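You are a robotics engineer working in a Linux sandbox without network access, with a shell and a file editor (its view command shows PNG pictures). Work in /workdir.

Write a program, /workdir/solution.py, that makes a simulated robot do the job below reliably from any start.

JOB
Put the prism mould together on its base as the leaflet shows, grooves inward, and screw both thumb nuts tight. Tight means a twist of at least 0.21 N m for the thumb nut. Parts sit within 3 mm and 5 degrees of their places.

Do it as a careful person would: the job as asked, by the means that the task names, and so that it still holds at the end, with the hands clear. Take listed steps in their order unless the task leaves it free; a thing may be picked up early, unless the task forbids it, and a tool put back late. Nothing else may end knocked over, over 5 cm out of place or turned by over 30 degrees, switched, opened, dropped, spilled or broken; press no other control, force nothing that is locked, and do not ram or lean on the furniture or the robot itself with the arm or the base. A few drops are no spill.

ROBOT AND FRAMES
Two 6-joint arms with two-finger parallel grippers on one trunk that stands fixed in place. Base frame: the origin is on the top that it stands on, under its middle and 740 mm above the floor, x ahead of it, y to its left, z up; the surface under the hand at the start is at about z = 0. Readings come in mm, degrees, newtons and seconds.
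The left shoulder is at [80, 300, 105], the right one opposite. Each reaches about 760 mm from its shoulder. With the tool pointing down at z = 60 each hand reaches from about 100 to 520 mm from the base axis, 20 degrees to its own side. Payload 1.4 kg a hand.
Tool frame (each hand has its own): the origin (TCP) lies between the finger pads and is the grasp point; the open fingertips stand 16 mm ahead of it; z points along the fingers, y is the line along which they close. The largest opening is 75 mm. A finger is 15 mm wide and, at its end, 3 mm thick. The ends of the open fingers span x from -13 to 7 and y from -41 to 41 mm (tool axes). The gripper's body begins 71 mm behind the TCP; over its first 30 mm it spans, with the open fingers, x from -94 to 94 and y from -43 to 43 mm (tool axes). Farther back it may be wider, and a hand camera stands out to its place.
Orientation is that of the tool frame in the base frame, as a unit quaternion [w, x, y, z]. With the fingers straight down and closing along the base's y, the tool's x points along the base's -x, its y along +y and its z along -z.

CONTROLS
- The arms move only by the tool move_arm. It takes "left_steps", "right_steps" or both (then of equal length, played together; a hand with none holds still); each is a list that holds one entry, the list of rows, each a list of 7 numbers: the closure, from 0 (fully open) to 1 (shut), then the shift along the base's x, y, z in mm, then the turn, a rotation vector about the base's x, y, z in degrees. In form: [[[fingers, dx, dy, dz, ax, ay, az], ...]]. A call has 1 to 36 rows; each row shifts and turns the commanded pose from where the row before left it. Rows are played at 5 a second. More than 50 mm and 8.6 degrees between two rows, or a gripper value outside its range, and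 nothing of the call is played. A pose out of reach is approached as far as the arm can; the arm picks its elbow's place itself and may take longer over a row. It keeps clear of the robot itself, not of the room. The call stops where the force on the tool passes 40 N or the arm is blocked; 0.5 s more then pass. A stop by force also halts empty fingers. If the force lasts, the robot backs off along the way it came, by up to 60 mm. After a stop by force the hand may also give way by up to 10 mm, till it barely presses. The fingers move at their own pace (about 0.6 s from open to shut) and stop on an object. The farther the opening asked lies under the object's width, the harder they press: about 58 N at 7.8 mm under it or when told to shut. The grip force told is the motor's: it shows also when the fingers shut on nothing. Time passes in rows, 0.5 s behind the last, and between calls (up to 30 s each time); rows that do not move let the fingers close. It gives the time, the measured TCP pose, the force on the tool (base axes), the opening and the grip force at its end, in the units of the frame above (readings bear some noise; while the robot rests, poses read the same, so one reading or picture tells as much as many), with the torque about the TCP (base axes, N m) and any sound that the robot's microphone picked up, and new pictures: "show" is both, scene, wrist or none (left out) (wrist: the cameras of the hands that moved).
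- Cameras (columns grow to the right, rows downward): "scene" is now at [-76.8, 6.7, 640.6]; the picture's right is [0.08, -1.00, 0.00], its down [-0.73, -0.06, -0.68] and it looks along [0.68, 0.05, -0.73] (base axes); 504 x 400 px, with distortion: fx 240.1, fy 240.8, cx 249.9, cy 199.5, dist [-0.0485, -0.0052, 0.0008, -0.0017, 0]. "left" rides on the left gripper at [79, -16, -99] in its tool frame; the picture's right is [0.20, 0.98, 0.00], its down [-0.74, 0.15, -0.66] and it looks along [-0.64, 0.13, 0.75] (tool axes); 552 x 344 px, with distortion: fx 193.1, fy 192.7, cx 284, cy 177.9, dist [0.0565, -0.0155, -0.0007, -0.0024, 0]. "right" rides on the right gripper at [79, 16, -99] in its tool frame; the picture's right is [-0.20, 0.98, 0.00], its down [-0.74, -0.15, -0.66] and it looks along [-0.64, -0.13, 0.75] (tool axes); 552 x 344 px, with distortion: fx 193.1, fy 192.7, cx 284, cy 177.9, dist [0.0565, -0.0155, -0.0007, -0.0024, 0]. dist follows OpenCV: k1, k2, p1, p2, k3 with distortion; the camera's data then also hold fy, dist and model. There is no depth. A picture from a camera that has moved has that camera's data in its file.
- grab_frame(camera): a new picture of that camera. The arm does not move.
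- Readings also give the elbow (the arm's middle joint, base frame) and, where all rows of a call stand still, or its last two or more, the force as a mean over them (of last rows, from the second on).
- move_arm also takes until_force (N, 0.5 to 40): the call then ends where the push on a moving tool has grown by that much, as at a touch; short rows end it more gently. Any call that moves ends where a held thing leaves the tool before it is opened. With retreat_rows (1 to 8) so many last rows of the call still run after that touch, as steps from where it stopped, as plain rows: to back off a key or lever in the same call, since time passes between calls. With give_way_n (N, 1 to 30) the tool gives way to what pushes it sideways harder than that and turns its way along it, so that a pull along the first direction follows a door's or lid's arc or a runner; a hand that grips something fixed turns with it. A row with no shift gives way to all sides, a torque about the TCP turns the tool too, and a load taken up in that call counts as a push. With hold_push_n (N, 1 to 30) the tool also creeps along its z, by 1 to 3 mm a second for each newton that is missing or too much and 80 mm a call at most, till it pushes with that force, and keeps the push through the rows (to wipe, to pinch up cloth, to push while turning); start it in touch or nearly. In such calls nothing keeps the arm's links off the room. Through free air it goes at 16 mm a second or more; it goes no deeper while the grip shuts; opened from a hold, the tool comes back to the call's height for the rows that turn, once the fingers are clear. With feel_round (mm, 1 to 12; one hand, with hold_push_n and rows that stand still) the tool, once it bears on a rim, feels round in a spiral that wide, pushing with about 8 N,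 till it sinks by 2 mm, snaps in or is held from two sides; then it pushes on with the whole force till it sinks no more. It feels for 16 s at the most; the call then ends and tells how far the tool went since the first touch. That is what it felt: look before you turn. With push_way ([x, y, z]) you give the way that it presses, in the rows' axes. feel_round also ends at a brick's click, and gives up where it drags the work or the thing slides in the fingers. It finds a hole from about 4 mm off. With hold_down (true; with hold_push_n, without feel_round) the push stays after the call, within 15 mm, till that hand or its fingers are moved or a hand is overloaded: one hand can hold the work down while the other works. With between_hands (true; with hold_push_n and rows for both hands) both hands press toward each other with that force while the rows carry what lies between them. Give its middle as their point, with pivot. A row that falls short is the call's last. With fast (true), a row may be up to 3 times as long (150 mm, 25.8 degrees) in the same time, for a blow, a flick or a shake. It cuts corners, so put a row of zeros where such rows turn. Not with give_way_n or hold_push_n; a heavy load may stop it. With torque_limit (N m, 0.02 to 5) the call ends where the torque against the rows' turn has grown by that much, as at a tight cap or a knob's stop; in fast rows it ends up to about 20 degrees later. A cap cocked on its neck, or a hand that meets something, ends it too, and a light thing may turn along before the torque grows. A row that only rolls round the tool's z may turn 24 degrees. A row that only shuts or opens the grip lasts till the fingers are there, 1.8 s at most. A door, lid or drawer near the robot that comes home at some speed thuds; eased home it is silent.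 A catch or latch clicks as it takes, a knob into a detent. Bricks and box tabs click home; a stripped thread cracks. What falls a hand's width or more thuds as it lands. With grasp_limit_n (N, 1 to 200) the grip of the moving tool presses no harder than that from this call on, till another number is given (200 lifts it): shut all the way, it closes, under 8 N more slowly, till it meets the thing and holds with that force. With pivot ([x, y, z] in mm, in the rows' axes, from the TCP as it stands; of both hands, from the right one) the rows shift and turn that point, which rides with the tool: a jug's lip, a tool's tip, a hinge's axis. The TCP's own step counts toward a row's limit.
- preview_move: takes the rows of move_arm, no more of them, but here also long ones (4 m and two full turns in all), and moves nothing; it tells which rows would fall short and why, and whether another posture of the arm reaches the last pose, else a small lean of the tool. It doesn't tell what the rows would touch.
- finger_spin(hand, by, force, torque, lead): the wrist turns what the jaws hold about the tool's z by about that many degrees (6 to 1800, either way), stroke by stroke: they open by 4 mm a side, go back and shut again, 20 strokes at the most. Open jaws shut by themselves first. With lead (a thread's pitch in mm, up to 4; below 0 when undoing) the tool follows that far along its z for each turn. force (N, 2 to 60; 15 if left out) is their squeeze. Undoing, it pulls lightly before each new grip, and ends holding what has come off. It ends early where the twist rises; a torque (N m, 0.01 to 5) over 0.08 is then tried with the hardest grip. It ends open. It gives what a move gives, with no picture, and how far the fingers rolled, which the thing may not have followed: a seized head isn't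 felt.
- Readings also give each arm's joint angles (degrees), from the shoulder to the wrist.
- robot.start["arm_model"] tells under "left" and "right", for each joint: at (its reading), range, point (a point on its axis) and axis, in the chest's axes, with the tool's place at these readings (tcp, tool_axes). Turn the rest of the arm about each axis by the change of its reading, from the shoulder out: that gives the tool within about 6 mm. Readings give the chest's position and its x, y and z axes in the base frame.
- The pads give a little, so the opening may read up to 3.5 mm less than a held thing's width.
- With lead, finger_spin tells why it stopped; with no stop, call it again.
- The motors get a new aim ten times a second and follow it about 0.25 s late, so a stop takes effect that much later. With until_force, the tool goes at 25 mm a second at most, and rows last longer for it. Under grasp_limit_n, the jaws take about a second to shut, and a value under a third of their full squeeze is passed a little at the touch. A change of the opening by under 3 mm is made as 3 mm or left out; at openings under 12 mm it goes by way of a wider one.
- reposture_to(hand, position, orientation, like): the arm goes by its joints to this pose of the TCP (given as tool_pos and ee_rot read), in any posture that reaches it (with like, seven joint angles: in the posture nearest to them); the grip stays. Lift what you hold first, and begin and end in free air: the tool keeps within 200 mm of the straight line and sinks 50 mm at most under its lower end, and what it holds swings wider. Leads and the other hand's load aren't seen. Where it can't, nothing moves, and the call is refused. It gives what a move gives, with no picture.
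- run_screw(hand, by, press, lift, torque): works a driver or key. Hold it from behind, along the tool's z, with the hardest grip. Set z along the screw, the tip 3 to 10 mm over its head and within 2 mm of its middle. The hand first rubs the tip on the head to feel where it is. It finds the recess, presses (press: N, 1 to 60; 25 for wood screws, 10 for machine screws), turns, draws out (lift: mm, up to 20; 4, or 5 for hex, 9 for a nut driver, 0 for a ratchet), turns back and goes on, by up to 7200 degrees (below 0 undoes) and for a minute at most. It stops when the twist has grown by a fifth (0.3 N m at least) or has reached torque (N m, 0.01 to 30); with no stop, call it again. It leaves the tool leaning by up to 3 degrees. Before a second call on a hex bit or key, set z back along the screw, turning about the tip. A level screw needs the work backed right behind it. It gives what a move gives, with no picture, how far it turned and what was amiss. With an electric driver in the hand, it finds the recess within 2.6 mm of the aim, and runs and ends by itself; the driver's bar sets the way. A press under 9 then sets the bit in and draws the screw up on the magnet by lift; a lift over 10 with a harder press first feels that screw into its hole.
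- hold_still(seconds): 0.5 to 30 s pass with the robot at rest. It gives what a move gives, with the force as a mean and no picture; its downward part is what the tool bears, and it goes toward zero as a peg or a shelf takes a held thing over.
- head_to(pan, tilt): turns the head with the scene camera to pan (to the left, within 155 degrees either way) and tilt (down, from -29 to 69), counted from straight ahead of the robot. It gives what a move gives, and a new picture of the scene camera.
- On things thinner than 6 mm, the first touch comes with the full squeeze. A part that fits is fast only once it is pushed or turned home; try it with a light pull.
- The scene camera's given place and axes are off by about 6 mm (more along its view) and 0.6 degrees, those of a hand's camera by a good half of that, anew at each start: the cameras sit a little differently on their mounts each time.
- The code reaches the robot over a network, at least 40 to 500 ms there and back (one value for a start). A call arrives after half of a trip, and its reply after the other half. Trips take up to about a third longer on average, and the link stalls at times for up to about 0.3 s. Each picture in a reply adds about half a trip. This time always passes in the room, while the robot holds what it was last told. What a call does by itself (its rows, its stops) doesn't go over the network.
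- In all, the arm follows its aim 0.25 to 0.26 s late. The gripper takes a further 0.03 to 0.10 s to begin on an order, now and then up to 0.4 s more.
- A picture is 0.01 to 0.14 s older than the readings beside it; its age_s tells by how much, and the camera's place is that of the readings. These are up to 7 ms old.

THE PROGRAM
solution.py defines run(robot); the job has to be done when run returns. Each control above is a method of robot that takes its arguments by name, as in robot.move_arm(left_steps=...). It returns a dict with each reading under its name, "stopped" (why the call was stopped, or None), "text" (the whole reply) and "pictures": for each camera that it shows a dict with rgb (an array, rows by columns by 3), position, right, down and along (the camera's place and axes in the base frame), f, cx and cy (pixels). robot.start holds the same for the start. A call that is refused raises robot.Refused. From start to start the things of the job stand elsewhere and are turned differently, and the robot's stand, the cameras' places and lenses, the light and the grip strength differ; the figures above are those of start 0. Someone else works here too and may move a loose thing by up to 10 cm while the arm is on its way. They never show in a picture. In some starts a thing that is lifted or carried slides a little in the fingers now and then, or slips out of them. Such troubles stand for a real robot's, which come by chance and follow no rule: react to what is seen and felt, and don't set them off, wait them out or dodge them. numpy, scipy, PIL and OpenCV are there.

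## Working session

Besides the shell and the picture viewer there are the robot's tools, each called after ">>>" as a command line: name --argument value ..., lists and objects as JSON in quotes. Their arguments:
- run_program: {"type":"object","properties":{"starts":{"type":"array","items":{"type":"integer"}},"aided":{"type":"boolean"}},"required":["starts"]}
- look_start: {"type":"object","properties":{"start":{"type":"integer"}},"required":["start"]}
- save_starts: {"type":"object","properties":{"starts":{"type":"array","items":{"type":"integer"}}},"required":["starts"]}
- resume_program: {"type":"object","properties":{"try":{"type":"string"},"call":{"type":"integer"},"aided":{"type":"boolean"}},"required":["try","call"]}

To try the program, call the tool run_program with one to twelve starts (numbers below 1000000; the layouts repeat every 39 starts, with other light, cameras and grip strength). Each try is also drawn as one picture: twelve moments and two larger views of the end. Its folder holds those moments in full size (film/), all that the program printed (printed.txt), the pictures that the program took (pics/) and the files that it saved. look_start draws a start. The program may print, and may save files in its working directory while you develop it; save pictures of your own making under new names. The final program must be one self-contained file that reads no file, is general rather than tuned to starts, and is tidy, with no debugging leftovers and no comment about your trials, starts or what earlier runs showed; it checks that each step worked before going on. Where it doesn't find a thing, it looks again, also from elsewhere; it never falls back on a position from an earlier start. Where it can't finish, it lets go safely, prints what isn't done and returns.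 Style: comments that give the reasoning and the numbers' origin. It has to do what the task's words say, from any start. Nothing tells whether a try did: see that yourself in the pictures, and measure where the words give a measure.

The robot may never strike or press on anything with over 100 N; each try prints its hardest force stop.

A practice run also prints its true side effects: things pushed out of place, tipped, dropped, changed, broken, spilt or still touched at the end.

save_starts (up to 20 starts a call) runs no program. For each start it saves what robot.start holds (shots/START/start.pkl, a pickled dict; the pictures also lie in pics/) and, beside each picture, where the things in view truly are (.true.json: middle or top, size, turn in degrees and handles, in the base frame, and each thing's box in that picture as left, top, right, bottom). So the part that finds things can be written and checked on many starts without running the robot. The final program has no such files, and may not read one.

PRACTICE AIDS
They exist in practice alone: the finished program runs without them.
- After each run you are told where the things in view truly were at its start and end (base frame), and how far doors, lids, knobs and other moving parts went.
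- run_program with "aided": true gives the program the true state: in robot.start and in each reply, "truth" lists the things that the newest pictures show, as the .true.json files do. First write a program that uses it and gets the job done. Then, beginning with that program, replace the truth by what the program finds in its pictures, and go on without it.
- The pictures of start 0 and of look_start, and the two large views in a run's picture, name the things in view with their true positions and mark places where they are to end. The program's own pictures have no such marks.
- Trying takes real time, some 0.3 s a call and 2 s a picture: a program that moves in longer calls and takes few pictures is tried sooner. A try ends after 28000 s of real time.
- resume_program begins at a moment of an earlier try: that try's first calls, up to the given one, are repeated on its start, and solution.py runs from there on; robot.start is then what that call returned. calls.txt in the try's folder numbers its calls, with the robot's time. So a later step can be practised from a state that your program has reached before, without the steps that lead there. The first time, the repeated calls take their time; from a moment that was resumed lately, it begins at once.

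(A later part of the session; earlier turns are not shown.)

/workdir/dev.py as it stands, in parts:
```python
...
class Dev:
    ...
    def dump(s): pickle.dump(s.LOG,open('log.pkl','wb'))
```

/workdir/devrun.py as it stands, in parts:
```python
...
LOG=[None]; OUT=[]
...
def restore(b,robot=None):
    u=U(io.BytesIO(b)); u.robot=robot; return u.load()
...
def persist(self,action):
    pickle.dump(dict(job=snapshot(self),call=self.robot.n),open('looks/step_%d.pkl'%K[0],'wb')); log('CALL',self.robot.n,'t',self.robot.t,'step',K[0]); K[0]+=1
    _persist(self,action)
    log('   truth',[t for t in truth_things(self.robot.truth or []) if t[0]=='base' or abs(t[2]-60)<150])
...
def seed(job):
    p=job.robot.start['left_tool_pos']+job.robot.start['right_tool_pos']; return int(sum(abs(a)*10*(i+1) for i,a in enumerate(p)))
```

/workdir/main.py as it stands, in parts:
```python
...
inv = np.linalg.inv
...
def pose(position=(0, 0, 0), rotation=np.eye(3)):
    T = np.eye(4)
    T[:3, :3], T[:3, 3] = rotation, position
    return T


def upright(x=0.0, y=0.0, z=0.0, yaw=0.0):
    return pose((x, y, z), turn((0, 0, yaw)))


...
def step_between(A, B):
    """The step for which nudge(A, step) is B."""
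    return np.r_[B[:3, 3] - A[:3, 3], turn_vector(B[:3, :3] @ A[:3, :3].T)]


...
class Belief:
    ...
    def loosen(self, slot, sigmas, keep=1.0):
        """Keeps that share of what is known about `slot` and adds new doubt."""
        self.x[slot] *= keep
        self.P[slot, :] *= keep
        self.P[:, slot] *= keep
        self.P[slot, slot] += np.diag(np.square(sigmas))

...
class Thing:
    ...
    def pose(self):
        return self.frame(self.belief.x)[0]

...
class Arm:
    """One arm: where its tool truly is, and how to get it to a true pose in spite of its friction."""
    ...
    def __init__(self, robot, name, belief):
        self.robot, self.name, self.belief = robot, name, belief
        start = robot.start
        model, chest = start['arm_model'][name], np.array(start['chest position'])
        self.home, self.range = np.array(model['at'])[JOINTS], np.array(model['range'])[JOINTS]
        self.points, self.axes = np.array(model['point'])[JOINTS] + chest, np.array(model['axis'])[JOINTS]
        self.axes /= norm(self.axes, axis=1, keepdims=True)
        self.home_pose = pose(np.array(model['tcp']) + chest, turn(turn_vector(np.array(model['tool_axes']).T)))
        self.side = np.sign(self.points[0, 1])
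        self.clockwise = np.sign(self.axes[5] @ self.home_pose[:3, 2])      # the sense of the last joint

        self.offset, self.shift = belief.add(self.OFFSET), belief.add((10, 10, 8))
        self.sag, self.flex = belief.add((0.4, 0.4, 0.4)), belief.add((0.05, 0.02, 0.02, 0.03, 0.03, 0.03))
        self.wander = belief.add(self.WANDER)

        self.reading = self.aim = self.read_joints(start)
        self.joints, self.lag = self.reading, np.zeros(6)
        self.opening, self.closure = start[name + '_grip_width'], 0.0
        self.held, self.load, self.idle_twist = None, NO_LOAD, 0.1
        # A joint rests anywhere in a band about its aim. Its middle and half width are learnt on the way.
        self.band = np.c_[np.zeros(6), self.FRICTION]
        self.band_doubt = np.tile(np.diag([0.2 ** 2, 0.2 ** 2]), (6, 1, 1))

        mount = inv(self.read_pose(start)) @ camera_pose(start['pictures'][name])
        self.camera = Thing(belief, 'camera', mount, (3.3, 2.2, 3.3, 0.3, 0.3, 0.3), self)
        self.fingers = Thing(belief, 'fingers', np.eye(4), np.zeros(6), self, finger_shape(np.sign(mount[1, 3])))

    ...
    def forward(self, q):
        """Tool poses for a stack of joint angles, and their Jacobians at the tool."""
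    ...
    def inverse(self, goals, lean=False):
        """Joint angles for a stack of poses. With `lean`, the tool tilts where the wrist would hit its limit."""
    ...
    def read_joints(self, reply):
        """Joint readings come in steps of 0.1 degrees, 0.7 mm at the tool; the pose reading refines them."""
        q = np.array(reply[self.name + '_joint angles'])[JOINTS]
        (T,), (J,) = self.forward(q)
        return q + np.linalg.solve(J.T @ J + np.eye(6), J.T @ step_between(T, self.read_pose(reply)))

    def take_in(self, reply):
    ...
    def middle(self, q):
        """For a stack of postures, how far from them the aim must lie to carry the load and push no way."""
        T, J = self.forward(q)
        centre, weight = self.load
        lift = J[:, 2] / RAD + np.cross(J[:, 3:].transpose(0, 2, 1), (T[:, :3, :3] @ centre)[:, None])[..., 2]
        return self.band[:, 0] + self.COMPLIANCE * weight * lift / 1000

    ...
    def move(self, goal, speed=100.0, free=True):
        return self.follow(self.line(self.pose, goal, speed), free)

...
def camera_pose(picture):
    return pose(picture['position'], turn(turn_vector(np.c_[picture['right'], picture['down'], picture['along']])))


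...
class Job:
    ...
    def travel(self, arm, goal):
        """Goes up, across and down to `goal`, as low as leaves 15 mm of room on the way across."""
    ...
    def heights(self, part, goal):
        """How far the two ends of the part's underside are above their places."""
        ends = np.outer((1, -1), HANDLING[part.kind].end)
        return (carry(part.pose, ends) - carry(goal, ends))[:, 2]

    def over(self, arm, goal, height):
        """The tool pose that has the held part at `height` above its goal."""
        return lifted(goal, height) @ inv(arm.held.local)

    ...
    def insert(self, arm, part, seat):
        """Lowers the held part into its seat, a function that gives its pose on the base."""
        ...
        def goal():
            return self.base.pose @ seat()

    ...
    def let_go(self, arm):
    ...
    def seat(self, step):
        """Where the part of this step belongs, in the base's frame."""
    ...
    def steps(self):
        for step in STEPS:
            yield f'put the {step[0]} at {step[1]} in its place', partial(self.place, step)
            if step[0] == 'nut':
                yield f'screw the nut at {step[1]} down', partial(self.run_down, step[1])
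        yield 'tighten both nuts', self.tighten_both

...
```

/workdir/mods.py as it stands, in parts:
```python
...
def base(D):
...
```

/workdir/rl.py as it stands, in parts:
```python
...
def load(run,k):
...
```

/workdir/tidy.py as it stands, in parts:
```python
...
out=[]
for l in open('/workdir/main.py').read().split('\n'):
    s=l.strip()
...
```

```bash
cd /workdir && cat > replay.py <<'E'
"""approximate offline replay of an undebugged try from its saved pictures"""
import sys,glob,json,pickle,os,builtins
sys.path.insert(0,'/workdir')
import devrun, main; from main import *; from dv import *
run,dev=sys.argv[1:3]; nsteps=int(sys.argv[3]) if len(sys.argv)>3 else 2
files=[f for f in sorted(glob.glob(f'/workdir/runs/{run}/pics/*.json')) if not os.path.basename(f).startswith('000') and 'true' not in f]
def pic(f):
    d=json.load(open(f)); d['rgb']=cv2.imread(f[:-4]+'png')[...,::-1].copy(); return d
class Done(Exception): pass
class R:
    Refused=KeyError; n=0; t=0; truth=None
    def grab_frame(s,camera):
        f=files.pop(0); assert 'scene' in f,f
        return dict(pictures=dict(scene=pic(f)))
r=R()
job=devrun.restore(pickle.load(open(f'/workdir/runs/{dev}/looks/step_0.pkl','rb'))['job'],r)
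os.makedirs('/tmp/rp/looks',exist_ok=True); os.chdir('/tmp/rp'); devrun.LOG[0]=open('dev.txt','w'); devrun.JOB[0]=job
def reply(arm,q,opening):
    T=arm.forward(q)[0][0]; *xyz,w=Rotation.from_matrix(T[:3,:3]).as_quat(); n=arm.name
    return {n+'_tool_pos':T[:3,3],n+'_ee_rot':[w,*xyz],n+'_joint angles':np.insert(q,2,0),n+'_grip_width':opening,n+'_force':[0,0,0],n+'_torque':[0,0,0]}
def opening(arm):
    if arm.closure==1: return 11.7
    return 75*(1-arm.closure)
def send(self,aims,rest=1,**o):
    if len(aims): self.aim=aims[-1]; self.take_in(reply(self,self.aim-self.middle(self.aim)[0],opening(self)))
    else: self.take_in(reply(self,self.reading,opening(self)))
    return True
def picture(self):
    f=files.pop(0)
    if self.name not in f: raise Done(f)
    p=pic(f); r.n=int(os.path.basename(f)[:3])
    T=camera_pose(p)@inv(self.camera.anchor); q=self.inverse(T[None])[0]; q[5]=(q[5]+180)%360-180
    if np.abs(q-self.aim+self.middle(q)[0]).max()>1.5 or self.held: self.aim=q+self.middle(q)[0]
    self.take_in(reply(self,q,opening(self))); return p
Arm.send=send; Arm.picture=picture; Arm.learn_band=lambda *a:None
try:
    for name,action in list(job.steps())[:nsteps]: job.persist(action)
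except Done as e: print('diverged',e)
E
python replay.py 034_start89 035_start89 1; grep -v inch /tmp/rp/dev.txt | cut -c1-170 | sed -n 15,70p
```

```text
c25 Trouble: 'left_grip_force'
found collar [ 291.7  -182.19    4.  ] 0.1 tilt [-0. -0.]
    [0 c9 t0 l] [ 4.3 -5.8 -3.7  1.7 -1.4  1.4] | b418:0.86 F103:0.86
    [1 c14 t0 r] [ 5.9  2.2 -4.4 -1.7 -1.1 -0.5] | b427:0.85 c46:0.86 F104:0.86
STEP ('plate', 1)
choose left plate 0 0.824996544514642 0.3041682361496301
choose right plate 11 1094.6552865761175 1.8260382209815869
    [2 c19 t0 l] [ 1.4 -1.2 -0.6 -0.3 -0.1 -0. ] | p132:0.90 w213:0.75 w173:0.76 w188:0.73 F103:0.88
      face 78.8 51.9
    [3 c22 t0 l] [-0.2  1.  -0.7 -0.2  0.1  0.2] | p147:0.87 w188:0.83 w163:0.78 w212:0.74
    [4 c25 t0 l] [-0.  -0.7  0.2 -0.  -0.1 -0.2] | p230:0.77 w105:0.84 w161:0.74 w204:0.73
  grasp miss [ 0.54 -0.66 -0.1  -0.07 -0.07 -0.41]
Trouble: 'left_grip_force'Traceback (most recent call last):
  File "/workdir/replay.py", line 37, in <module>
    for name,action in list(job.steps())[:nsteps]: job.persist(action)
                                                   ~~~~~~~~~~~^^^^^^^^
  File "/workdir/devrun.py", line 63, in persist
    _persist(self,action)
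    ~~~~~~~~^^^^^^^^^^^^^
  File "/workdir/main.py", line 1966, in persist
    self.survey()
    ~~~~~~~~~~~^^
  File "/workdir/main.py", line 1407, in survey
    picture = self.robot.grab_frame(camera='scene')['pictures']['scene']
              ~~~~~~~~~~~~~~~~~~~~~^^^^^^^^^^^^^^^^
  File "/workdir/replay.py", line 13, in grab_frame
    f=files.pop(0); assert 'scene' in f,f
                           ^^^^^^^^^^^^
AssertionError: /workdir/runs/034_start89/pics/029_left.json
```

```bash
cd /workdir && sed -i "s/n+'_force':\[0,0,0\],/n+'_force':[0,0,0],n+'_grip_force':0,/; s/Refused=KeyError/Refused=EOFError/" replay.py && python replay.py 034_start89 035_start89 2; grep -v inch /tmp/rp/dev.txt | cut -c1-170 | sed -n 26,90p
```

```text
  closed 11.7 0
    [5 c29 t0 l] [-0.1  0.1  0.1  0.  -0.   0.1] | P110:0.81 w119:0.83 w179:0.74 w212:0.70
  held [-0.53  0.07  0.11  0.16 -0.08  0.19] [0, 0, 0]
    [6 c32 t0 l] [ 0.5  0.5  0.1  0.2 -0.1 -0. ] | b251:0.87 P108:0.85
      jolt base [-1.38 -1.23  0.    0.   -0.   -0.22] 95.4 132.7
    [7 c34 t0 l] [-0.2  0.  -0.3  0.1  0.1  0. ] | b237:0.86 P108:0.86
  align [-0.25  0.54  3.98  0.13  0.54  0.48] short [ 0.   -0.08 -0.02  0.39 -0.53  0.1 ]
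    [8 c52 t0 l] [-0.5  0.5  0.3  0.1  0.2  0. ] | b234:0.85 P108:0.85
  align [-3.11  0.14 -2.97 -0.56  0.27  0.12] short [ 0.   -0.09 -0.03  0.27 -0.54  0.12]
      jolt plate [ 0.47  0.01 -0.58  0.03  1.59  0.02] 48.4 59.6
    [9 c55 t0 l] [-0.1  0.1  0.9 -0.1 -0.   0. ] | b231:0.85 P109:0.85
  align [-3.76 -0.03 -5.75 -0.74  1.71  0.13] short [ 0.   -0.1  -0.03  0.2  -0.54  0.13]
    [10 c59 t0 l] [ 0.2 -0.5 -1.  -0.  -0.1  0. ] | b237:0.85 P110:0.81
  align [-2.6  -0.06  8.2   0.06  1.13  0.53] short [ 0.   -0.1  -0.04  0.15 -0.53  0.13]
  touch [  1.63   3.07 -11.44   1.25   0.73  -0.15]
    [11 c70 t0 l] [-0.  -0.  -0.1  0.  -0.  -0. ] | b241:0.85 P110:0.85
  entered [5.  7.9] [-0.31 -1.54 16.45 -0.36  0.86 -0.1 ] [0, 0, 0]
    [12 c84 t0 l] [-0.5  0.5  0.3  0.1  0.1 -0. ] | b232:0.84 P112:0.86
  align [-2.71  0.21 -4.15 -0.32  0.84  0.13] short [-0.55  1.21 -1.15  0.76 -1.21 -0.56]
      jolt plate [ 0.58  0.01 -0.44 -0.    1.54  0.02] 52.2 60.2
    [13 c86 t0 l] [ 0.   0.1  0.8 -0.1 -0.1  0. ] | b229:0.84 P117:0.84
  align [-3.84  0.11 -6.54 -0.52  2.35  0.12] short [ 0.   -0.1  -0.04  0.07 -0.49  0.13]
      jolt plate [ 3.49  0.09 -9.49  0.19 -2.01  0.17] -8.4 27.9
    [14 c93 t0 l] [-0.7 -0.3  0.4 -0.1  0.2 -0.1] | b235:0.83 P115:0.56
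  align [-5.97 -0.47 37.15 -0.86 -0.27 -0.09] short [ 0.   -0.11 -0.05  0.02 -0.46  0.12]
diverged /workdir/runs/034_start89/pics/097_right.json
```

```bash
cd /workdir && ls -d runs/0[23]* | tr '\n' ' ' | cut -c1-1500; echo; python - <<'E'
import glob,re,numpy as np,collections
num=lambda s:[float(a) for a in re.findall(r'-?\d+\.?\d*(?:e-?\d+)?',s)]
stats=collections.defaultdict(list)
for f in sorted(glob.glob('runs/03[0-3]_*/dev.txt')+glob.glob('runs/02[5-9]_*/dev.txt')):
    step=None; cur=None; arm=None
    for l in open(f):
        if l.startswith('STEP'): step=l.split("'")[1]; att=0
        m=re.match(r'\s+\[\d+ c\d+ t\d+ ([lr])\]',l)
        if m: arm=m.group(1)
        if l.startswith('  align'):
            if cur is None or cur['ent']: cur=dict(f=f.split('/')[1],arm=arm,inch=0,ent=[],touch=[],last=None); stats[step].append(cur)
        if l.startswith('     inch') and cur and not cur['ent']: cur['inch']+=1; cur['last']=num(l)[:6]
        if l.startswith('  touch') and cur: cur['touch'].append(num(l))
        if l.startswith('  entered'): cur['ent'].append(num(l))
        if l.startswith('  placed'): cur['placed']=num(l)
import pickle; pickle.dump(dict(stats),open('/tmp/st.pkl','wb'))
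for k,v in stats.items():
    v=[c for c in v if c['ent']]
    fail=[c for c in v if max(c['ent'][-1][:2])>-4.5]
    print(k,len(v),'fail',len(fail),'inches',np.mean([c['inch'] for c in v]).round(1))
for c in stats['plate']:
    if c['ent'] and (len(c['ent'])>1 or max(c['ent'][-1][:2])>-7): print(c['f'],c['arm'],c['inch'],'touch',np.round(c['touch'][0][:5],1),[np.round(e[:7],1).tolist() for e in c['ent']],'placed' in c and np.round(c['placed'][:5],1))
E
```

```text
runs/020_start39 runs/020_start40 runs/020_start41 runs/020_start42 runs/020_start43 runs/020_start44 runs/020_start45 runs/020_start46 runs/021_start47 runs/021_start48 runs/022_start0 runs/022_start1 runs/022_start3 runs/022_start42 runs/023_start0 runs/023_start1 runs/023_start3 runs/023_start42 runs/024_start48 runs/024_start49 runs/024_start50 runs/024_start51 runs/024_start52 runs/024_start53 runs/024_start54 runs/024_start55 runs/024_start56 runs/024_start57 runs/025_start10 runs/025_start11 runs/025_start13 runs/025_start14 runs/025_start16 runs/025_start18 runs/025_start2 runs/025_start4 runs/025_start5 runs/025_start6 runs/025_start7 runs/025_start9 runs/026_start10 runs/026_start11 runs/026_start13 runs/026_start14 runs/026_start16 runs/026_start18 runs/026_start2 runs/026_start4 runs/026_start5 runs/026_start6 runs/026_start7 runs/026_start9 runs/027_start20 runs/027_start23 runs/027_start25 runs/027_start27 runs/027_start29 runs/027_start31 runs/027_start32 runs/027_start33 runs/027_start34 runs/027_start36 runs/028_start27 runs/028_start29 runs/028_start31 runs/028_start34 runs/028_start36 runs/028_start58 runs/028_start59 runs/028_start60 runs/028_start61 runs/028_start62 runs/028_start63 runs/029_start19 runs/030_start19 runs/031_start64 runs/031_start65 runs/031_start66 runs/031_start67 runs/031_start68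 runs/031_start69 runs/031_start70 runs/031_start71 runs/031_start72 runs/031_start73 runs/031_start74 runs/031_start97 runs/032_start15 runs/033_start75 runs/

plate 120 fail 7 inches 11.2
wall 184 fail 1 inches 9.6
hopper 40 fail 1 inches 12.9
None 0 fail 0 inches nan
collar 69 fail 1 inches 5.4
nut 71 fail 10 inches 4.9
025_start14 r 24 touch [1.  0.5 3.7 0.4 0.2] [[-3.1, -2.5, 0.1, -0.1, 7.2, 0.7, -0.2], [-10.6, -8.8, 1.3, -0.6, 0.3, 0.6, -0.6]] [ 0.5 -0.2  0.  -0.   0. ]
026_start11 r 6 touch [ 1.2  0.2  4.4  0.3 -0.1] [[-4.2, -2.3, 0.4, 0.0, 6.7, 0.8, -0.6], [-12.1, -9.5, 1.0, -0.1, -0.8, 0.9, -0.7]] [-0.1 -0.1  0.  -0.  -0. ]
026_start9 r 13 touch [-0.2  1.3  4.8  0.5  0.4] [[-3.3, -4.0, 0.2, -0.5, 6.4, 0.7, 0.1], [-11.8, -10.2, 1.1, -0.6, -1.0, 0.6, -0.5]] [-0.  -0.2 -0.  -0.   0. ]
027_start23 r 10 touch [ 0.1  0.   1.4 -0.1 -0.3] [[-6.3, -3.8, -1.5, -0.1, 5.0, -0.7, -0.8], [-8.0, -4.6, -1.9, -0.1, 3.7, -0.5, -1.0]] [ 0.1 -0.   0.  -0.   0. ]
027_start27 r 20 touch [ 0.7  0.4  0.7  0.5 -0.4] [[-3.3, -4.9, 0.2, 0.3, 5.9, 0.1, -0.5], [-9.9, -10.4, 0.2, 0.3, -0.1, 0.1, -0.1]] [0.  0.2 0.  0.  0. ]
031_start65 r 14 touch [-0.   1.6  4.8  1.1  0.2] [[-1.2, -3.6, -2.2, -0.4, 7.6, 1.0, 0.6]] False
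031_start68 l 9 touch [-1.  -0.2 -1.4  0.4  0. ] [[-2.0, -1.9, -1.7, 0.1, 8.1, -0.4, 0.0], [-1.2, -2.8, -1.4, 0.1, 8.0, -0.5, -0.5]] False
031_start68 l 4 touch [-0.4  0.5  0.3  0.3  0.1] [[-1.0, -1.1, -3.8, 0.5, 9.0, -0.6, -0.0]] False
031_start68 l 5 touch [-0.   0.6  0.8  0.2  0.5] [[-1.7, 0.1, -5.7, 0.7, 9.2, -0.0, 0.5]] False
031_start68 l 10 touch [0.6 0.4 0.3 0.2 0.8] [[-2.2, 0.4, -5.0, 0.2, 9.1, -0.2, 0.8]] False
033_start77 r 9 touch [ 0.2  2.2  4.   1.  -0. ] [[-3.0, -3.4, 0.1, 0.0, 6.8, 1.0, 0.1], [-10.7, -10.1, 0.7, -0.4, -0.4, 0.9, -0.2]] [ 0.4  0.1  0.  -0.   0. ]
033_start78 l 20 touch [-3.3  2.8  2.4 -0.2  0.8] [[-1.1, -0.4, -4.5, 2.9, 9.2, 0.9, 0.2]] False
033_start85 r 13 touch [ 0.7  1.8  5.1  0.3 -1.7] [[-3.3, -0.5, -0.1, 1.0, 8.1, -0.0, -0.8]] False
numpy/_core/fromnumeric.py:3860: RuntimeWarning: Mean of empty slice.
  return _methods._mean(a, axis=axis, dtype=dtype,
numpy/_core/_methods.py:144: RuntimeWarning: invalid value encountered in scalar divide
  ret = ret.dtype.type(ret / rcount)
```

```bash
cd /workdir && python - <<'E'
t=open('replay.py').read()
t=t.replace("try:\n    for name","""SCRIPT=[[32,34,-52,-55,59,70,-84,-86],[109,112,125,-138,-141,144,151,-159,-161,164,174,185,-193,-195]]
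def insert(self,arm,part,seat):
    how=HANDLING[part.kind]; jolts={self.base:PUSHED,part:SLID}; goal=lambda: self.base.pose@seat()
    self.belief.loosen(part.slot,(0.7,0.1,0.7,0.2,0.7,0.1))
    for i,k in enumerate(SCRIPT.pop(0)):
        if i==0: self.travel(arm,self.over(arm,self.base.pose@upright(15,-12*np.sign(seat()[1,3]))@seat(),how.entry+28))
        if i==1: arm.move(self.over(arm,goal(),how.entry+7),speed=40)
        if k<0:
            self.belief.loosen(self.base.slot,(0.3,0.3,0,0,0,0.1)); self.belief.loosen(part.slot,(0.3,0.1,0.3,0.3,0.5,0.2))
        self.see(arm,jolts)
        main.print('  PIC',k,step_between(goal(),part.pose),'ends',self.heights(part,goal()),'local',step_between(inv(arm.pose)@part.pose*0+part.anchor,part.local),'base',self.base.pose[:2,3])
    self.belief.loosen(self.base.slot,(0.5,0.5,0,0,0,0.2))
    self.let_go(arm); part.put(seat(),PLAY,self.base)
    self.see(arm,{self.base:PUSHED,part:SHIFTED})
    main.print('  PLACED',step_between(goal(),part.pose),'ends',self.heights(part,goal()),part.match)
Job.insert=insert
try:
    for name""")
open('replay.py','w').write(t)
E
python replay.py 034_start89 035_start89 2; grep -E "PIC|PLACED|jolt|Trouble|^    \[" /tmp/rp/dev.txt | cut -c1-190 | sed -n 7,90p
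```

```text
    [6 c32 t0 l] [ 0.5  0.5  0.1  0.2 -0.1 -0. ] | b251:0.87 P108:0.85
  PIC 32 [15.22 -9.49 42.   -0.12 -0.41  0.23] ends [42.67 41.34] local [ 0.01 -0.56  0.24  0.13 -0.1  -0.28] base [315.57  36.21]
      jolt base [-1.38 -1.23  0.    0.   -0.   -0.22] 95.4 132.7
    [7 c34 t0 l] [-0.2  0.  -0.3  0.1  0.1  0. ] | b237:0.86 P108:0.86
  PIC 34 [-0.25  0.54 13.98  0.13  0.54  0.48] ends [13.1  14.86] local [-0.02 -0.54  0.27  0.17 -0.15 -0.34] base [314.2   34.97]
    [8 c52 t0 l] [-0.4  0.1  0.2  0.1  0.1  0. ] | b234:0.85 P108:0.85
  PIC -52 [-3.04  0.21  6.92 -0.6   0.23  0.11] ends [6.48 7.36] local [-0.01 -0.53  0.32  0.19 -0.12 -0.38] base [314.28  34.11]
    [9 c55 t0 l] [-0.1 -0.3  0.7 -0.1 -0.1  0. ] | b231:0.84 P111:0.85
  PIC -55 [-2.87  0.12  3.58 -0.8   0.98  0.03] ends [1.89 5.27] local [-0.19 -0.5   0.12  0.29  0.8  -0.29] base [314.22  33.78]
      jolt base [-0.5   1.64  0.   -0.    0.   -0.3 ] 119.3 128.7
    [10 c59 t0 l] [-0.   0.2 -0.4  0.1  0.  -0. ] | b238:0.85 P110:0.80
  PIC 59 [-2.1  -0.35 18.29  0.15  0.23  0.6 ] ends [17.92 18.66] local [-0.05 -0.5   0.11  0.28  1.03 -0.29] base [313.72  35.43]
    [11 c70 t0 l] [-0.1 -0.1 -0.  -0.  -0.   0. ] | b241:0.85 P110:0.84
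  PIC 70 [ 0.22 -1.71 16.55 -0.28 -0.01 -0.07] ends [16.54 16.55] local [ 0.04 -0.5   0.06  0.27  1.14 -0.3 ] base [313.83  35.37]
    [12 c84 t0 l] [-0.3  0.3  0.1  0.1  0.1 -0. ] | b232:0.83 P110:0.85
  PIC -84 [-1.98  0.21  5.79 -0.29 -0.    0.05] ends [5.77 5.81] local [ 0.11 -0.49  0.04  0.27  1.41 -0.29] base [313.96  34.61]
    [13 c86 t0 l] [ 0.1 -0.1  0.6 -0.1 -0.1  0. ] | b231:0.84 P113:0.82
  PIC -86 [-2.24  0.24  2.95 -0.51  0.78 -0.1 ] ends [1.62 4.28] local [ 0.09 -0.48 -0.12  0.32  2.26 -0.2 ] base [313.8   34.21]
    [14 c93 t0 l] [-0.2 -0.2 -0.4  0.   0.1 -0. ] | b242:0.84 p165:0.82
  PLACED [-0.74  0.62  0.   -0.01  0.03 -0.1 ] ends [-0.04  0.04] 0.8188017175510333
    [15 c97 t0 r] [ 2.3  0.3 -0.7  0.2 -0.1 -0.2] | p131:0.89 n68:0.74 c49:0.88 c39:0.86 F104:0.87
    [16 c101 t0 r] [-0.6 -1.1 -0.2  0.   0.3 -0.1] | p179:0.79 n72:0.81 c44:0.89
    [17 c103 t0 r] [ 0.  -0.8  0.3  0.1  0.  -0.2] | p192:0.78 n77:0.86 c39:0.90
    [18 c107 t0 r] [ 0.1  0.1 -0.3  0.  -0.1 -0. ] | P105:0.85 n76:0.80 c55:0.88
    [19 c109 t0 r] [ 0.6 -2.4 -2.2 -0.  -0.7  0.1] | b167:0.75 p197:0.77 P103:0.87 c70:0.90
  PIC 109 [10.09 14.76 42.94  0.52 -0.87  0.  ] ends [41.46 44.43] local [-0.11  0.82  0.23 -0.24  0.01 -0.09] base [314.55  35.79]
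    [20 c112 t0 r] [ 1.2 -0.5 -0.5 -0.1 -0.1 -0.2] | b184:0.75 p85:0.81 P102:0.86 c73:0.89
  PIC 112 [ 2.29 -1.33 11.17 -0.6   0.82 -0.19] ends [12.59  9.76] local [-0.16  0.82  0.42 -0.25  0.05 -0.06] base [314.41  35.78]
    [21 c125 t0 r] [ 0.3 -0.3 -0.2 -0.   0.  -0. ] | b175:0.77 p113:0.79 P105:0.88 c73:0.89
  PIC 125 [ 0.73 -0.02 13.51  0.09  0.74 -0.23] ends [14.72 12.3 ] local [-0.18  0.78  0.6  -0.23  0.09 -0.07] base [314.29  35.8 ]
      jolt base [-0.2   1.84 -0.    0.   -0.   -0.19] 61.3 128.3
    [22 c138 t0 r] [-0.4 -1.1  0.3 -0.3  0.2  0. ] | b179:0.74 p91:0.86 P109:0.86 c72:0.89
  PIC -138 [-4.06 -1.21  5.57 -0.1   0.37  0.05] ends [6.2  4.94] local [-0.2   0.77  0.74 -0.31  0.18 -0.12] base [313.74  36.22]
      jolt base [ 2.68 -1.67  0.   -0.    0.   -0.1 ] 66.4 112.2
    [23 c141 t0 r] [-0.6  0.2  0.8  0.2  0.1 -0.1] | b178:0.77 p85:0.86 P114:0.86 c73:0.86
  PIC -141 [-4.04 -1.25  4.28  0.42  0.88 -0.26] ends [5.71 2.86] local [-0.22  0.76  0.85 -0.4   0.22 -0.19] base [315.22  34.46]
      jolt base [-1.88  0.12  0.   -0.    0.    0.29] 126.2 147.6
    [24 c144 t0 r] [ 0.7  0.1 -1.3  0.1 -0.2  0.1] | b174:0.79 p135:0.77 P114:0.83 c71:0.89
  PIC 144 [-1.39  0.46 19.47 -0.04  0.21 -0.01] ends [19.83 19.12] local [-0.27  0.73  0.95 -0.41  0.22 -0.21] base [314.08  35.51]
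    [25 c151 t0 r] [ 0.3 -0.3  0.1 -0.  -0.  -0. ] | b174:0.80 p117:0.84 P114:0.83 c73:0.90
  PIC 151 [ 1.49  0.4  15.79 -0.19 -0.66  0.01] ends [14.72 16.87] local [-0.31  0.73  1.02 -0.42  0.21 -0.2 ] base [313.91  35.53]
      jolt base [ 1.96 -0.22 -0.    0.   -0.   -0.32] 123.8 133.8
    [26 c159 t0 r] [-0.9 -0.4  0.3 -0.2  0.3 -0.1] | b177:0.78 p90:0.87 P115:0.86 c72:0.89
  PIC -159 [-4.24 -1.25  4.56  0.35  0.71  0.1 ] ends [5.7  3.42] local [-0.32  0.73  1.12 -0.47  0.28 -0.21] base [314.86  34.84]
      jolt base [-1.54  1.55 -0.    0.   -0.    0.29] 50.0 117.2
    [27 c161 t0 r] [ 0.2 -0.4  1.   0.  -0.1  0.1] | b178:0.77 p88:0.86 P117:0.84 c72:0.88
  PIC -161 [-4.57 -1.02  4.29  0.21  0.71 -0.06] ends [5.44 3.13] local [-0.32  0.72  1.21 -0.51  0.35 -0.25] base [313.37  35.64]
      jolt base [-0.03 -1.69  0.   -0.    0.    0.22] 138.2 149.2
    [28 c164 t0 r] [ 0.4  0.6 -1.3  0.1 -0.1 -0. ] | b174:0.79 p132:0.80 P118:0.82 c69:0.88
  PIC 164 [-1.94  0.92 18.65  0.    0.25 -0.  ] ends [19.06 18.24] local [-0.3   0.72  1.3  -0.54  0.42 -0.28] base [313.54  35.55]
    [29 c174 t0 r] [ 0.1 -0.2  0.3  0.  -0.   0. ] | b176:0.80 p121:0.85 P118:0.85 c73:0.90
  PIC 174 [ 1.48  1.06 16.37 -0.29 -0.46  0.02] ends [15.63 17.1 ] local [-0.32  0.72  1.36 -0.54  0.45 -0.26] base [313.47  35.52]
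    [30 c185 t0 r] [ 0.  -0.2 -0.1 -0.   0.1 -0. ] | b176:0.81 p108:0.84 P118:0.84 c73:0.89
  PIC 185 [ 0.24  0.03 13.84 -0.61 -0.38  0.01] ends [13.27 14.42] local [-0.33  0.72  1.42 -0.55  0.46 -0.25] base [313.42  35.55]
      jolt base [ 1.87 -0.69 -0.    0.   -0.   -0.27] 121.6 131.2
    [31 c193 t0 r] [-0.6 -0.2  0.2 -0.1  0.2 -0.1] | b176:0.78 p86:0.87 P118:0.86 c72:0.89
  PIC -193 [-5.61 -1.13  3.41  0.31  1.29 -0.04] ends [5.52 1.29] local [-0.33  0.72  1.48 -0.57  0.54 -0.26] base [314.43  34.67]
      jolt base [-1.86  1.67 -0.   -0.   -0.    0.43] 14.0 108.0
    [32 c195 t0 r] [ 0.1 -0.4  1.2  0.1 -0.1  0.1] | b174:0.76 p79:0.87 P122:0.84 c73:0.89
  PIC -195 [-5.7  -0.79  1.32  0.18  1.72 -0.19] ends [ 4.14 -1.5 ] local [-0.49  0.73  1.3  -0.6   1.18 -0.32] base [312.51  35.25]
    [33 c202 t0 r] [ 0.  -0.1 -1.3 -0.2  0.   0. ] | b174:0.80 p175:0.82 p193:0.79 c66:0.90
  PLACED [-1.72 -0.58 -0.   -0.03  0.02 -0.11] ends [ 0.03 -0.03] 0.7921476998430901
```

```bash
cd /workdir && python - <<'E'
import cv2,numpy as np
a=cv2.imread('/tmp/rp/looks/030.jpg'); b=cv2.imread('runs/035_start89/looks/016.jpg')
cv2.imwrite('/tmp/a.png',np.vstack([a,b]))
E
cat > solution.py <<'E'
def run(robot):
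    for t in robot.start['truth']:
        if 'plate' in t['name'] or 'base' in t['name']: print(t)
E
```

```text
(no output)
```

View /tmp/a.png

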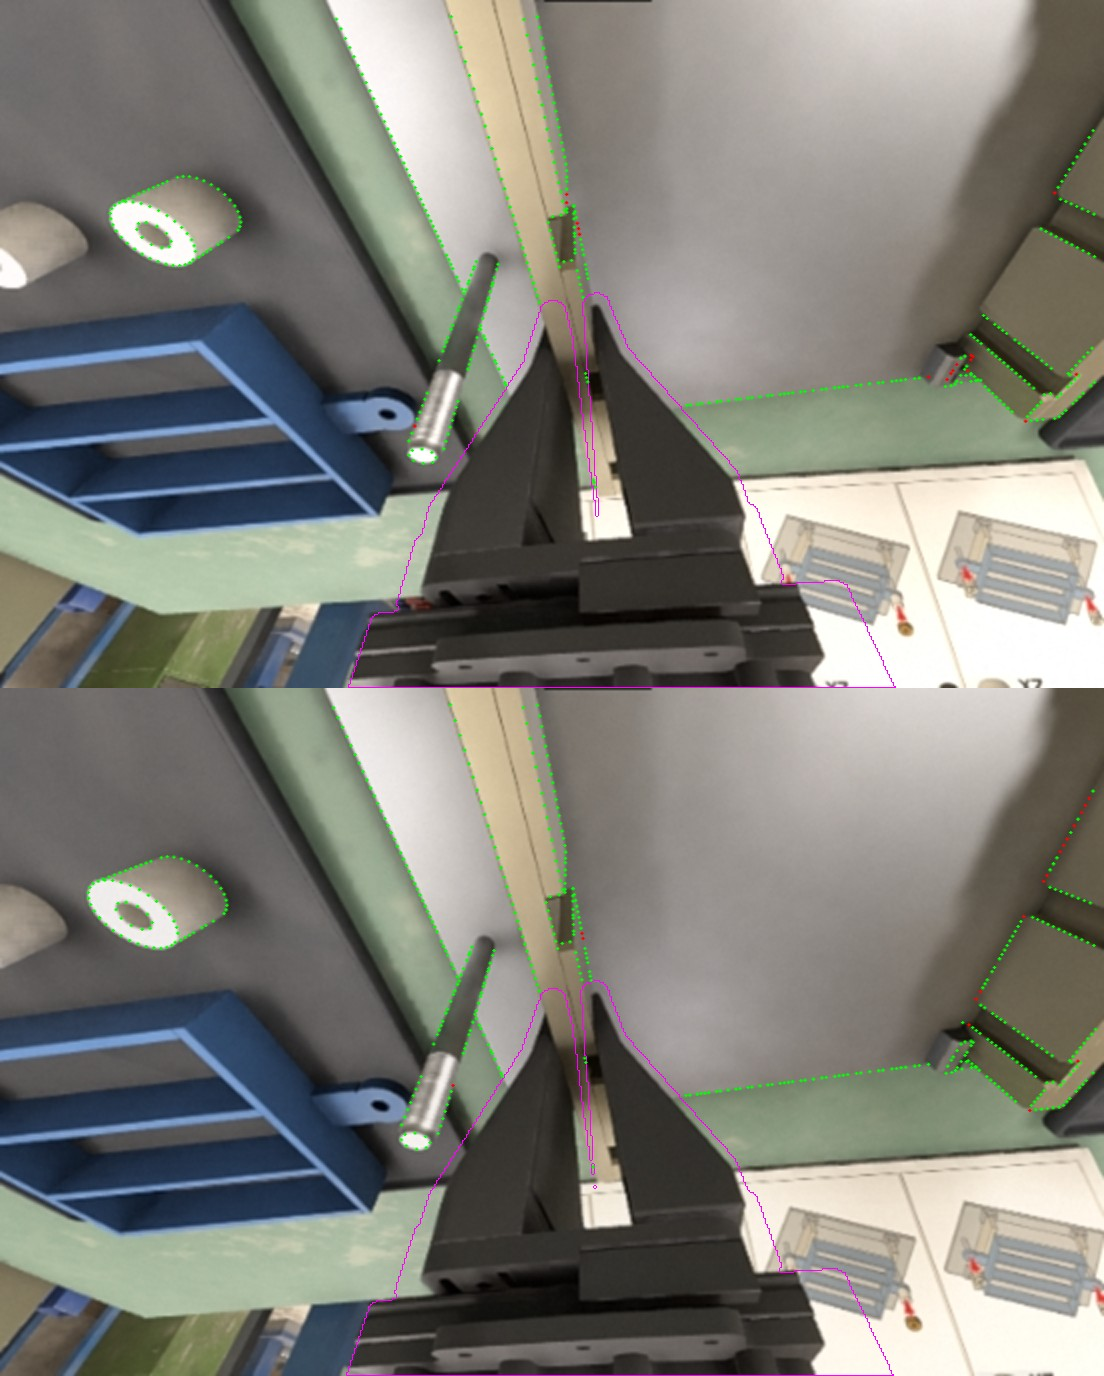

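>>> resume_program --try "034_start89" --call 53 --aided true

```text
start 89: the program ran to its end; ended at 116 s after 0 calls; force stops 0; side effects: mould end is still touched; picture: runs/036_start89/film.png
truly, at the start (base frame, mm): prism mould base middle [309.0, 38.0, 51.0], turned -87.0 degrees; mould wall middle [290.0, 326.0, 24.0], turned -90.0 degrees; mould wall middle [340.0, 334.0, 24.0], turned -90.0 degrees; mould wall middle [390.0, 326.0, 24.0], turned -90.0 degrees; mould wall middle [440.0, 334.0, 24.0], turned -90.0 degrees; grooved end plate middle [240.0, 330.0, 24.0], turned 0.0 degrees; grooved end plate middle [238.0, -280.0, 24.0], turned 0.0 degrees; filling hopper middle [398.0, -280.0, 18.0], turned -90.0 degrees; spacer collar middle [283.0, -180.0, 16.0], turned -90.0 degrees; spacer collar middle [283.0, -245.0, 16.0], turned -90.0 degrees; thumb nut middle [283.0, -315.0, 12.0], turned -90.0 degrees; thumb nut middle [283.0, -380.0, 12.0], turned -90.0 degrees; wall tray middle [345.0, 330.0, 6.0], turned -90.0 degrees; hopper tray middle [345.0, -280.0, 6.0], turned -90.0 degrees; prism mould leaflet middle [605.0, 40.0, 133.0], turned -90.0 degrees
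truly, at the end (base frame, mm): prism mould base middle [309.0, 38.0, 51.0], turned -87.0 degrees; mould wall middle [290.0, 326.0, 24.0], turned -90.0 degrees; mould wall middle [340.0, 334.0, 24.0], turned -90.0 degrees; mould wall middle [390.0, 326.0, 24.0], turned -90.0 degrees; mould wall middle [440.0, 334.0, 24.0], turned -90.0 degrees; grooved end plate middle [304.0, 122.0, 47.0], turned 93.0 degrees; grooved end plate middle [238.0, -280.0, 24.0], turned 0.0 degrees; filling hopper middle [398.0, -280.0, 18.0], turned -90.0 degrees; spacer collar middle [283.0, -180.0, 16.0], turned -90.0 degrees; spacer collar middle [283.0, -245.0, 16.0], turned -90.0 degrees; thumb nut middle [283.0, -315.0, 12.0], turned -90.0 degrees; thumb nut middle [283.0, -380.0, 12.0], turned -90.0 degrees; wall tray middle [345.0, 330.0, 6.0], turned -90.0 degrees; hopper tray middle [345.0, -280.0, 6.0], turned -90.0 degrees; prism mould leaflet middle [605.0, 40.0, 133.0], turned -90.0 degrees; chest of test sheets this monday drawer middle [375.0, -766.0, 24.0], slid to 0.0 (shut 0.0, open 260.0)
truly, parts that move: chest of test sheets this monday drawer slides from 0 (shut) to 260 (open) mm: 0 at the start, 0 to 0 on the way, 0 at the end
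{'name': 'prism mould base', 'centre': [309.0, 38.0, 51.0], 'size': [270.0, 215.0, 102.0], 'yaw': -87.0, 'tilt': 0, 'foot_top_z': [0.0, 102.0]}
{'name': 'grooved end plate', 'centre': [304.0, 122.0, 47.0], 'size': [12.0, 190.0, 40.0], 'yaw': 93.0, 'tilt': 1, 'foot_top_z': [25.0, 69.0]}
{'name': 'grooved end plate', 'centre': [238.0, -280.0, 24.0], 'size': [12.0, 190.0, 40.0], 'yaw': 0.0, 'tilt': 0, 'foot_top_z': [4.0, 44.0]}
```

>>> resume_program --try "034_start89" --call 152 --aided true

```text
start 89: the program ran to its end; ended at 297 s after 0 calls; force stops 0; side effects: mould end is still touched; picture: runs/037_start89/film.png
truly, at the start (base frame, mm): prism mould base middle [309.0, 38.0, 51.0], turned -87.0 degrees; mould wall middle [290.0, 326.0, 24.0], turned -90.0 degrees; mould wall middle [340.0, 334.0, 24.0], turned -90.0 degrees; mould wall middle [390.0, 326.0, 24.0], turned -90.0 degrees; mould wall middle [440.0, 334.0, 24.0], turned -90.0 degrees; grooved end plate middle [240.0, 330.0, 24.0], turned 0.0 degrees; grooved end plate middle [238.0, -280.0, 24.0], turned 0.0 degrees; filling hopper middle [398.0, -280.0, 18.0], turned -90.0 degrees; spacer collar middle [283.0, -180.0, 16.0], turned -90.0 degrees; spacer collar middle [283.0, -245.0, 16.0], turned -90.0 degrees; thumb nut middle [283.0, -315.0, 12.0], turned -90.0 degrees; thumb nut middle [283.0, -380.0, 12.0], turned -90.0 degrees; wall tray middle [345.0, 330.0, 6.0], turned -90.0 degrees; hopper tray middle [345.0, -280.0, 6.0], turned -90.0 degrees; prism mould leaflet middle [605.0, 40.0, 133.0], turned -90.0 degrees
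truly, at the end (base frame, mm): prism mould base middle [309.0, 38.0, 51.0], turned -87.0 degrees; mould wall middle [290.0, 326.0, 24.0], turned -90.0 degrees; mould wall middle [340.0, 334.0, 24.0], turned -90.0 degrees; mould wall middle [390.0, 326.0, 24.0], turned -90.0 degrees; mould wall middle [440.0, 334.0, 24.0], turned -90.0 degrees; grooved end plate middle [301.0, 124.0, 35.0], turned 93.0 degrees; grooved end plate middle [311.0, -47.0, 47.0], turned -87.0 degrees; filling hopper middle [398.0, -280.0, 18.0], turned -90.0 degrees; spacer collar middle [283.0, -180.0, 16.0], turned -90.0 degrees; spacer collar middle [283.0, -245.0, 16.0], turned -90.0 degrees; thumb nut middle [283.0, -315.0, 12.0], turned -90.0 degrees; wall tray middle [345.0, 330.0, 6.0], turned -90.0 degrees; hopper tray middle [345.0, -280.0, 6.0], turned -90.0 degrees; prism mould leaflet middle [605.0, 40.0, 133.0], turned -90.0 degrees
truly, parts that move: chest of test sheets this monday drawer slides from 0 (shut) to 260 (open) mm: 0 at the start, 0 to 0 on the way, 0 at the end
{'name': 'prism mould base', 'centre': [309.0, 38.0, 51.0], 'size': [270.0, 215.0, 102.0], 'yaw': -87.0, 'tilt': 0, 'foot_top_z': [0.0, 102.0]}
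{'name': 'grooved end plate', 'centre': [301.0, 124.0, 35.0], 'size': [12.0, 190.0, 40.0], 'yaw': 93.0, 'tilt': 3, 'foot_top_z': [10.0, 60.0]}
{'name': 'grooved end plate', 'centre': [311.0, -47.0, 47.0], 'size': [12.0, 190.0, 40.0], 'yaw': -87.0, 'tilt': 1, 'foot_top_z': [26.0, 67.0]}
```

```bash
cd /workdir && python - <<'E'
import pickle,numpy as np
st=pickle.load(open('/tmp/st.pkl','rb'))
for k,L in (('plate',95),('wall',83),('hopper',118),('collar',0),('nut',0)):
    P=np.array([c['placed'][:6] for c in st[k] if 'placed' in c])
    e=np.abs(P[:,2])+L*np.hypot(P[:,3],P[:,4])*np.pi/180
    print(k,len(P),'ends',np.sort(e)[-5:].round(1),'xy',np.sort(np.hypot(P[:,0],P[:,1]))[-4:].round(1))
E
grep -n "def loosen_along" -A5 src/*.py; grep -n "def enter" -A75 src/f_job.py; grep -n "def place" -A22 src/f_job.py;  grep -n "def sits" -A6 src/f_job.py
```

```text
plate 113 ends [0.1 0.1 0.1 0.1 6.7] xy [1.1 1.2 1.3 3. ]
wall 181 ends [0.  0.1 0.1 0.1 1.2] xy [0.9 0.9 1.1 1.1]
hopper 38 ends [0.3 0.3 0.3 0.3 0.4] xy [0.9 1.  1.  1.1]
collar 67 ends [0. 0. 0. 0. 0.] xy [0.8 0.8 0.8 0.9]
nut 61 ends [0. 0. 0. 0. 0.] xy [0.6 0.6 0.6 0.6]
src/c_vision.py:79:    def loosen_along(self, way):
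src/c_vision.py-80-        """Adds doubt of one sigma along that vector, in its parent's axes."""
src/c_vision.py-81-        step = np.r_[way, 0, 0, 0]
src/c_vision.py-82-        self.belief.P[self.slot, self.slot] += np.outer(step, step)
src/c_vision.py-83-
src/c_vision.py-84-    def constrain(self, local, sigmas):
448:    def enter(self, arm, goal, jolts):
449-        """Lets the lined-up part into the mouth of its seat; gives whether both its ends are well inside."""
450-        part, entry = arm.held, HANDLING[arm.held.kind].entry
451-        for depth in (4, 9, 14):        # a loaded shoulder may stick
452-            arm.sink(part.local[:3, 3], self.heights(part, goal()).mean() - entry + depth)
453-            print('  touch', step_between(lifted(goal(), entry), part.pose))
454-            if self.heights(part, goal()).mean() < entry - 0.5:
455-                break
456-        for depth in (13, 19):
457-            arm.move(self.over(arm, goal(), entry - depth), speed=25, free=False)
458-            self.belief.loosen(self.base.slot, (0.3, 0.3, 0, 0, 0, 0.1))
459-            self.belief.loosen(part.slot, (0.3, 0.1, 0.3, 0.3, 0.5, 0.2))
460-            self.see(arm, jolts)
461-            print('  entered', self.heights(part, goal()) - entry, step_between(goal(), part.pose), arm.reply[arm.name + '_force'])
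462-            inside = entry - self.heights(part, goal()).max()
463-            if not 1.5 < inside < 4.5:      # the lead-in is about 1.5 mm deep; short of that it rests on the rim
464-                break
465-        return inside >= 4.5
466-
467-    def insert(self, arm, part, seat):
468-        """Lowers the held part into its seat, a function that gives its pose on the base."""
469-        how = HANDLING[part.kind]
470-        jolts = {self.base: PUSHED, part: SLID}
471-
472-        def goal():
473-            return self.base.pose @ seat()
474-
475-        aside = upright(15, -12 * np.sign(seat()[1, 3])) if part.kind == 'plate' else np.eye(4)
476-        self.travel(arm, self.over(arm, self.base.pose @ aside @ seat(), how.entry + 28))
477-        self.belief.loosen(part.slot, (0.7, 0.1, 0.7, 0.2, 0.7, 0.1))
478-        self.see(arm, jolts)
479-        arm.move(self.over(arm, goal(), how.entry + 7), speed=40)
480-        for _ in range(4):
481-            for _ in range(4):
482-                self.see(arm, jolts)
483-                print('  align', step_between(lifted(goal(), how.entry), part.pose), 'short', arm.last[1])
484-                if self.line_up(arm, goal(), how.entry) < 3:
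485-                    break
486-            if self.enter(arm, goal, jolts):
487-                break
488-            arm.move(self.over(arm, goal(), how.entry + 8), speed=40, free=False)
489-            arm.relax()
490-        else:
491-            raise Trouble(f'the {part.kind} does not go in')
492-        for _ in range(4):
493-            if self.lower(arm, goal()):
494-                break
495-            # It has caught on an edge or slid in the fingers; lifted a little, it can centre itself again.
496-            arm.move(self.over(arm, goal(), self.heights(part, goal()).max() + 4), speed=25)
497-            self.see(arm, jolts)
498-        else:
499-            raise Trouble(f'the {part.kind} does not go down to its seat')
500-        self.belief.loosen(self.base.slot, (0.5, 0.5, 0, 0, 0, 0.2))
501-        self.let_go(arm)
502-        part.put(seat(), PLAY, self.base)
503-        self.see(arm, {self.base: PUSHED, part: SHIFTED})
504-        print('  placed', step_between(seat(), part.local), part.match)
505-
506-    def lower(self, arm, goal):
507-        """Lets the held part down till it stands; gives whether that is at its goal.
508-
509-        The soft arm presses with 0.7 N per mm that it aims too deep. Under that push, the height
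510-        as reckoned from the joints may be up to 6 mm too great; the look after letting go tells better.
511-        """
512-        part, height = arm.held, np.inf
513-        for depth in (4, 9, 14):
514-            arm.move(self.over(arm, goal, -depth), speed=40, free=False)
515-            print('  down', self.heights(part, goal), step_between(goal, part.pose), arm.reply[arm.name + '_force'])
516-            before, height = height, self.heights(part, goal).max()
517-            if not 2 < height < 8 + depth / 2 or before - 0.5 < height:
518-                break
519-        return self.heights(part, goal).mean() < 8
520-
521-    def let_go(self, arm):
522-        part = arm.held
523-        part.hand_over(None, (0.5, 0.5, 0.5, 0.5, 0.5, 0.3))
780:    def place(self, step):
781-        print('STEP', step)
782-        part = self.select(step)
783-        self.doubtful.add(part)
784-        if self.sits(part, step):       # it has dropped into its place
785-            part.put(self.seat(step), PLAY, self.base)
786-        else:
787-            plan = self.fetch(part, step)
788-            self.insert(plan.arm, part, lambda: self.seat(step) @ upright(yaw=plan.seat_turn))
789-            if not self.sits(part, step):
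790-                raise Trouble(f'the {part.kind} does not sit in its place')
791-        self.doubtful.remove(part)
792-        self.placed[step] = part
793-
794-    def recover(self):
795-        """Empties the hands and takes them up out of the way."""
796-        for arm in sorted(self.arms, key=lambda arm: arm.held is not None):
797-            part = arm.held
798-            if part and arm.opening > HANDLING[part.kind].width - 4.5:
799-                self.set_down(arm, self.origins[part])
800-            elif part:
801-                part.put(part.pose, np.zeros(6))
802-                self.lost.add(part)
660:    def sits(self, part, step):
661-        """Whether the part is in the place of this step, within the task's 3 mm and 5 degrees (as far as can be seen)."""
662-        misses = [step_between(self.base.pose @ self.seat(step) @ upright(yaw=yaw), part.pose) for yaw in HANDLING[step[0]].turns]
663-        return part.kind == step[0] and any(norm(m[:2]) < 3 and abs(m[2]) < 3.5 and norm(m[3:5]) < 5 > abs(m[5]) for m in misses)
664-
665-    def held_out(self, arm):
666-        """The pose in which a level hand offers a fallen bar: top up, clear of the studs, in the other hand's reach."""
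```

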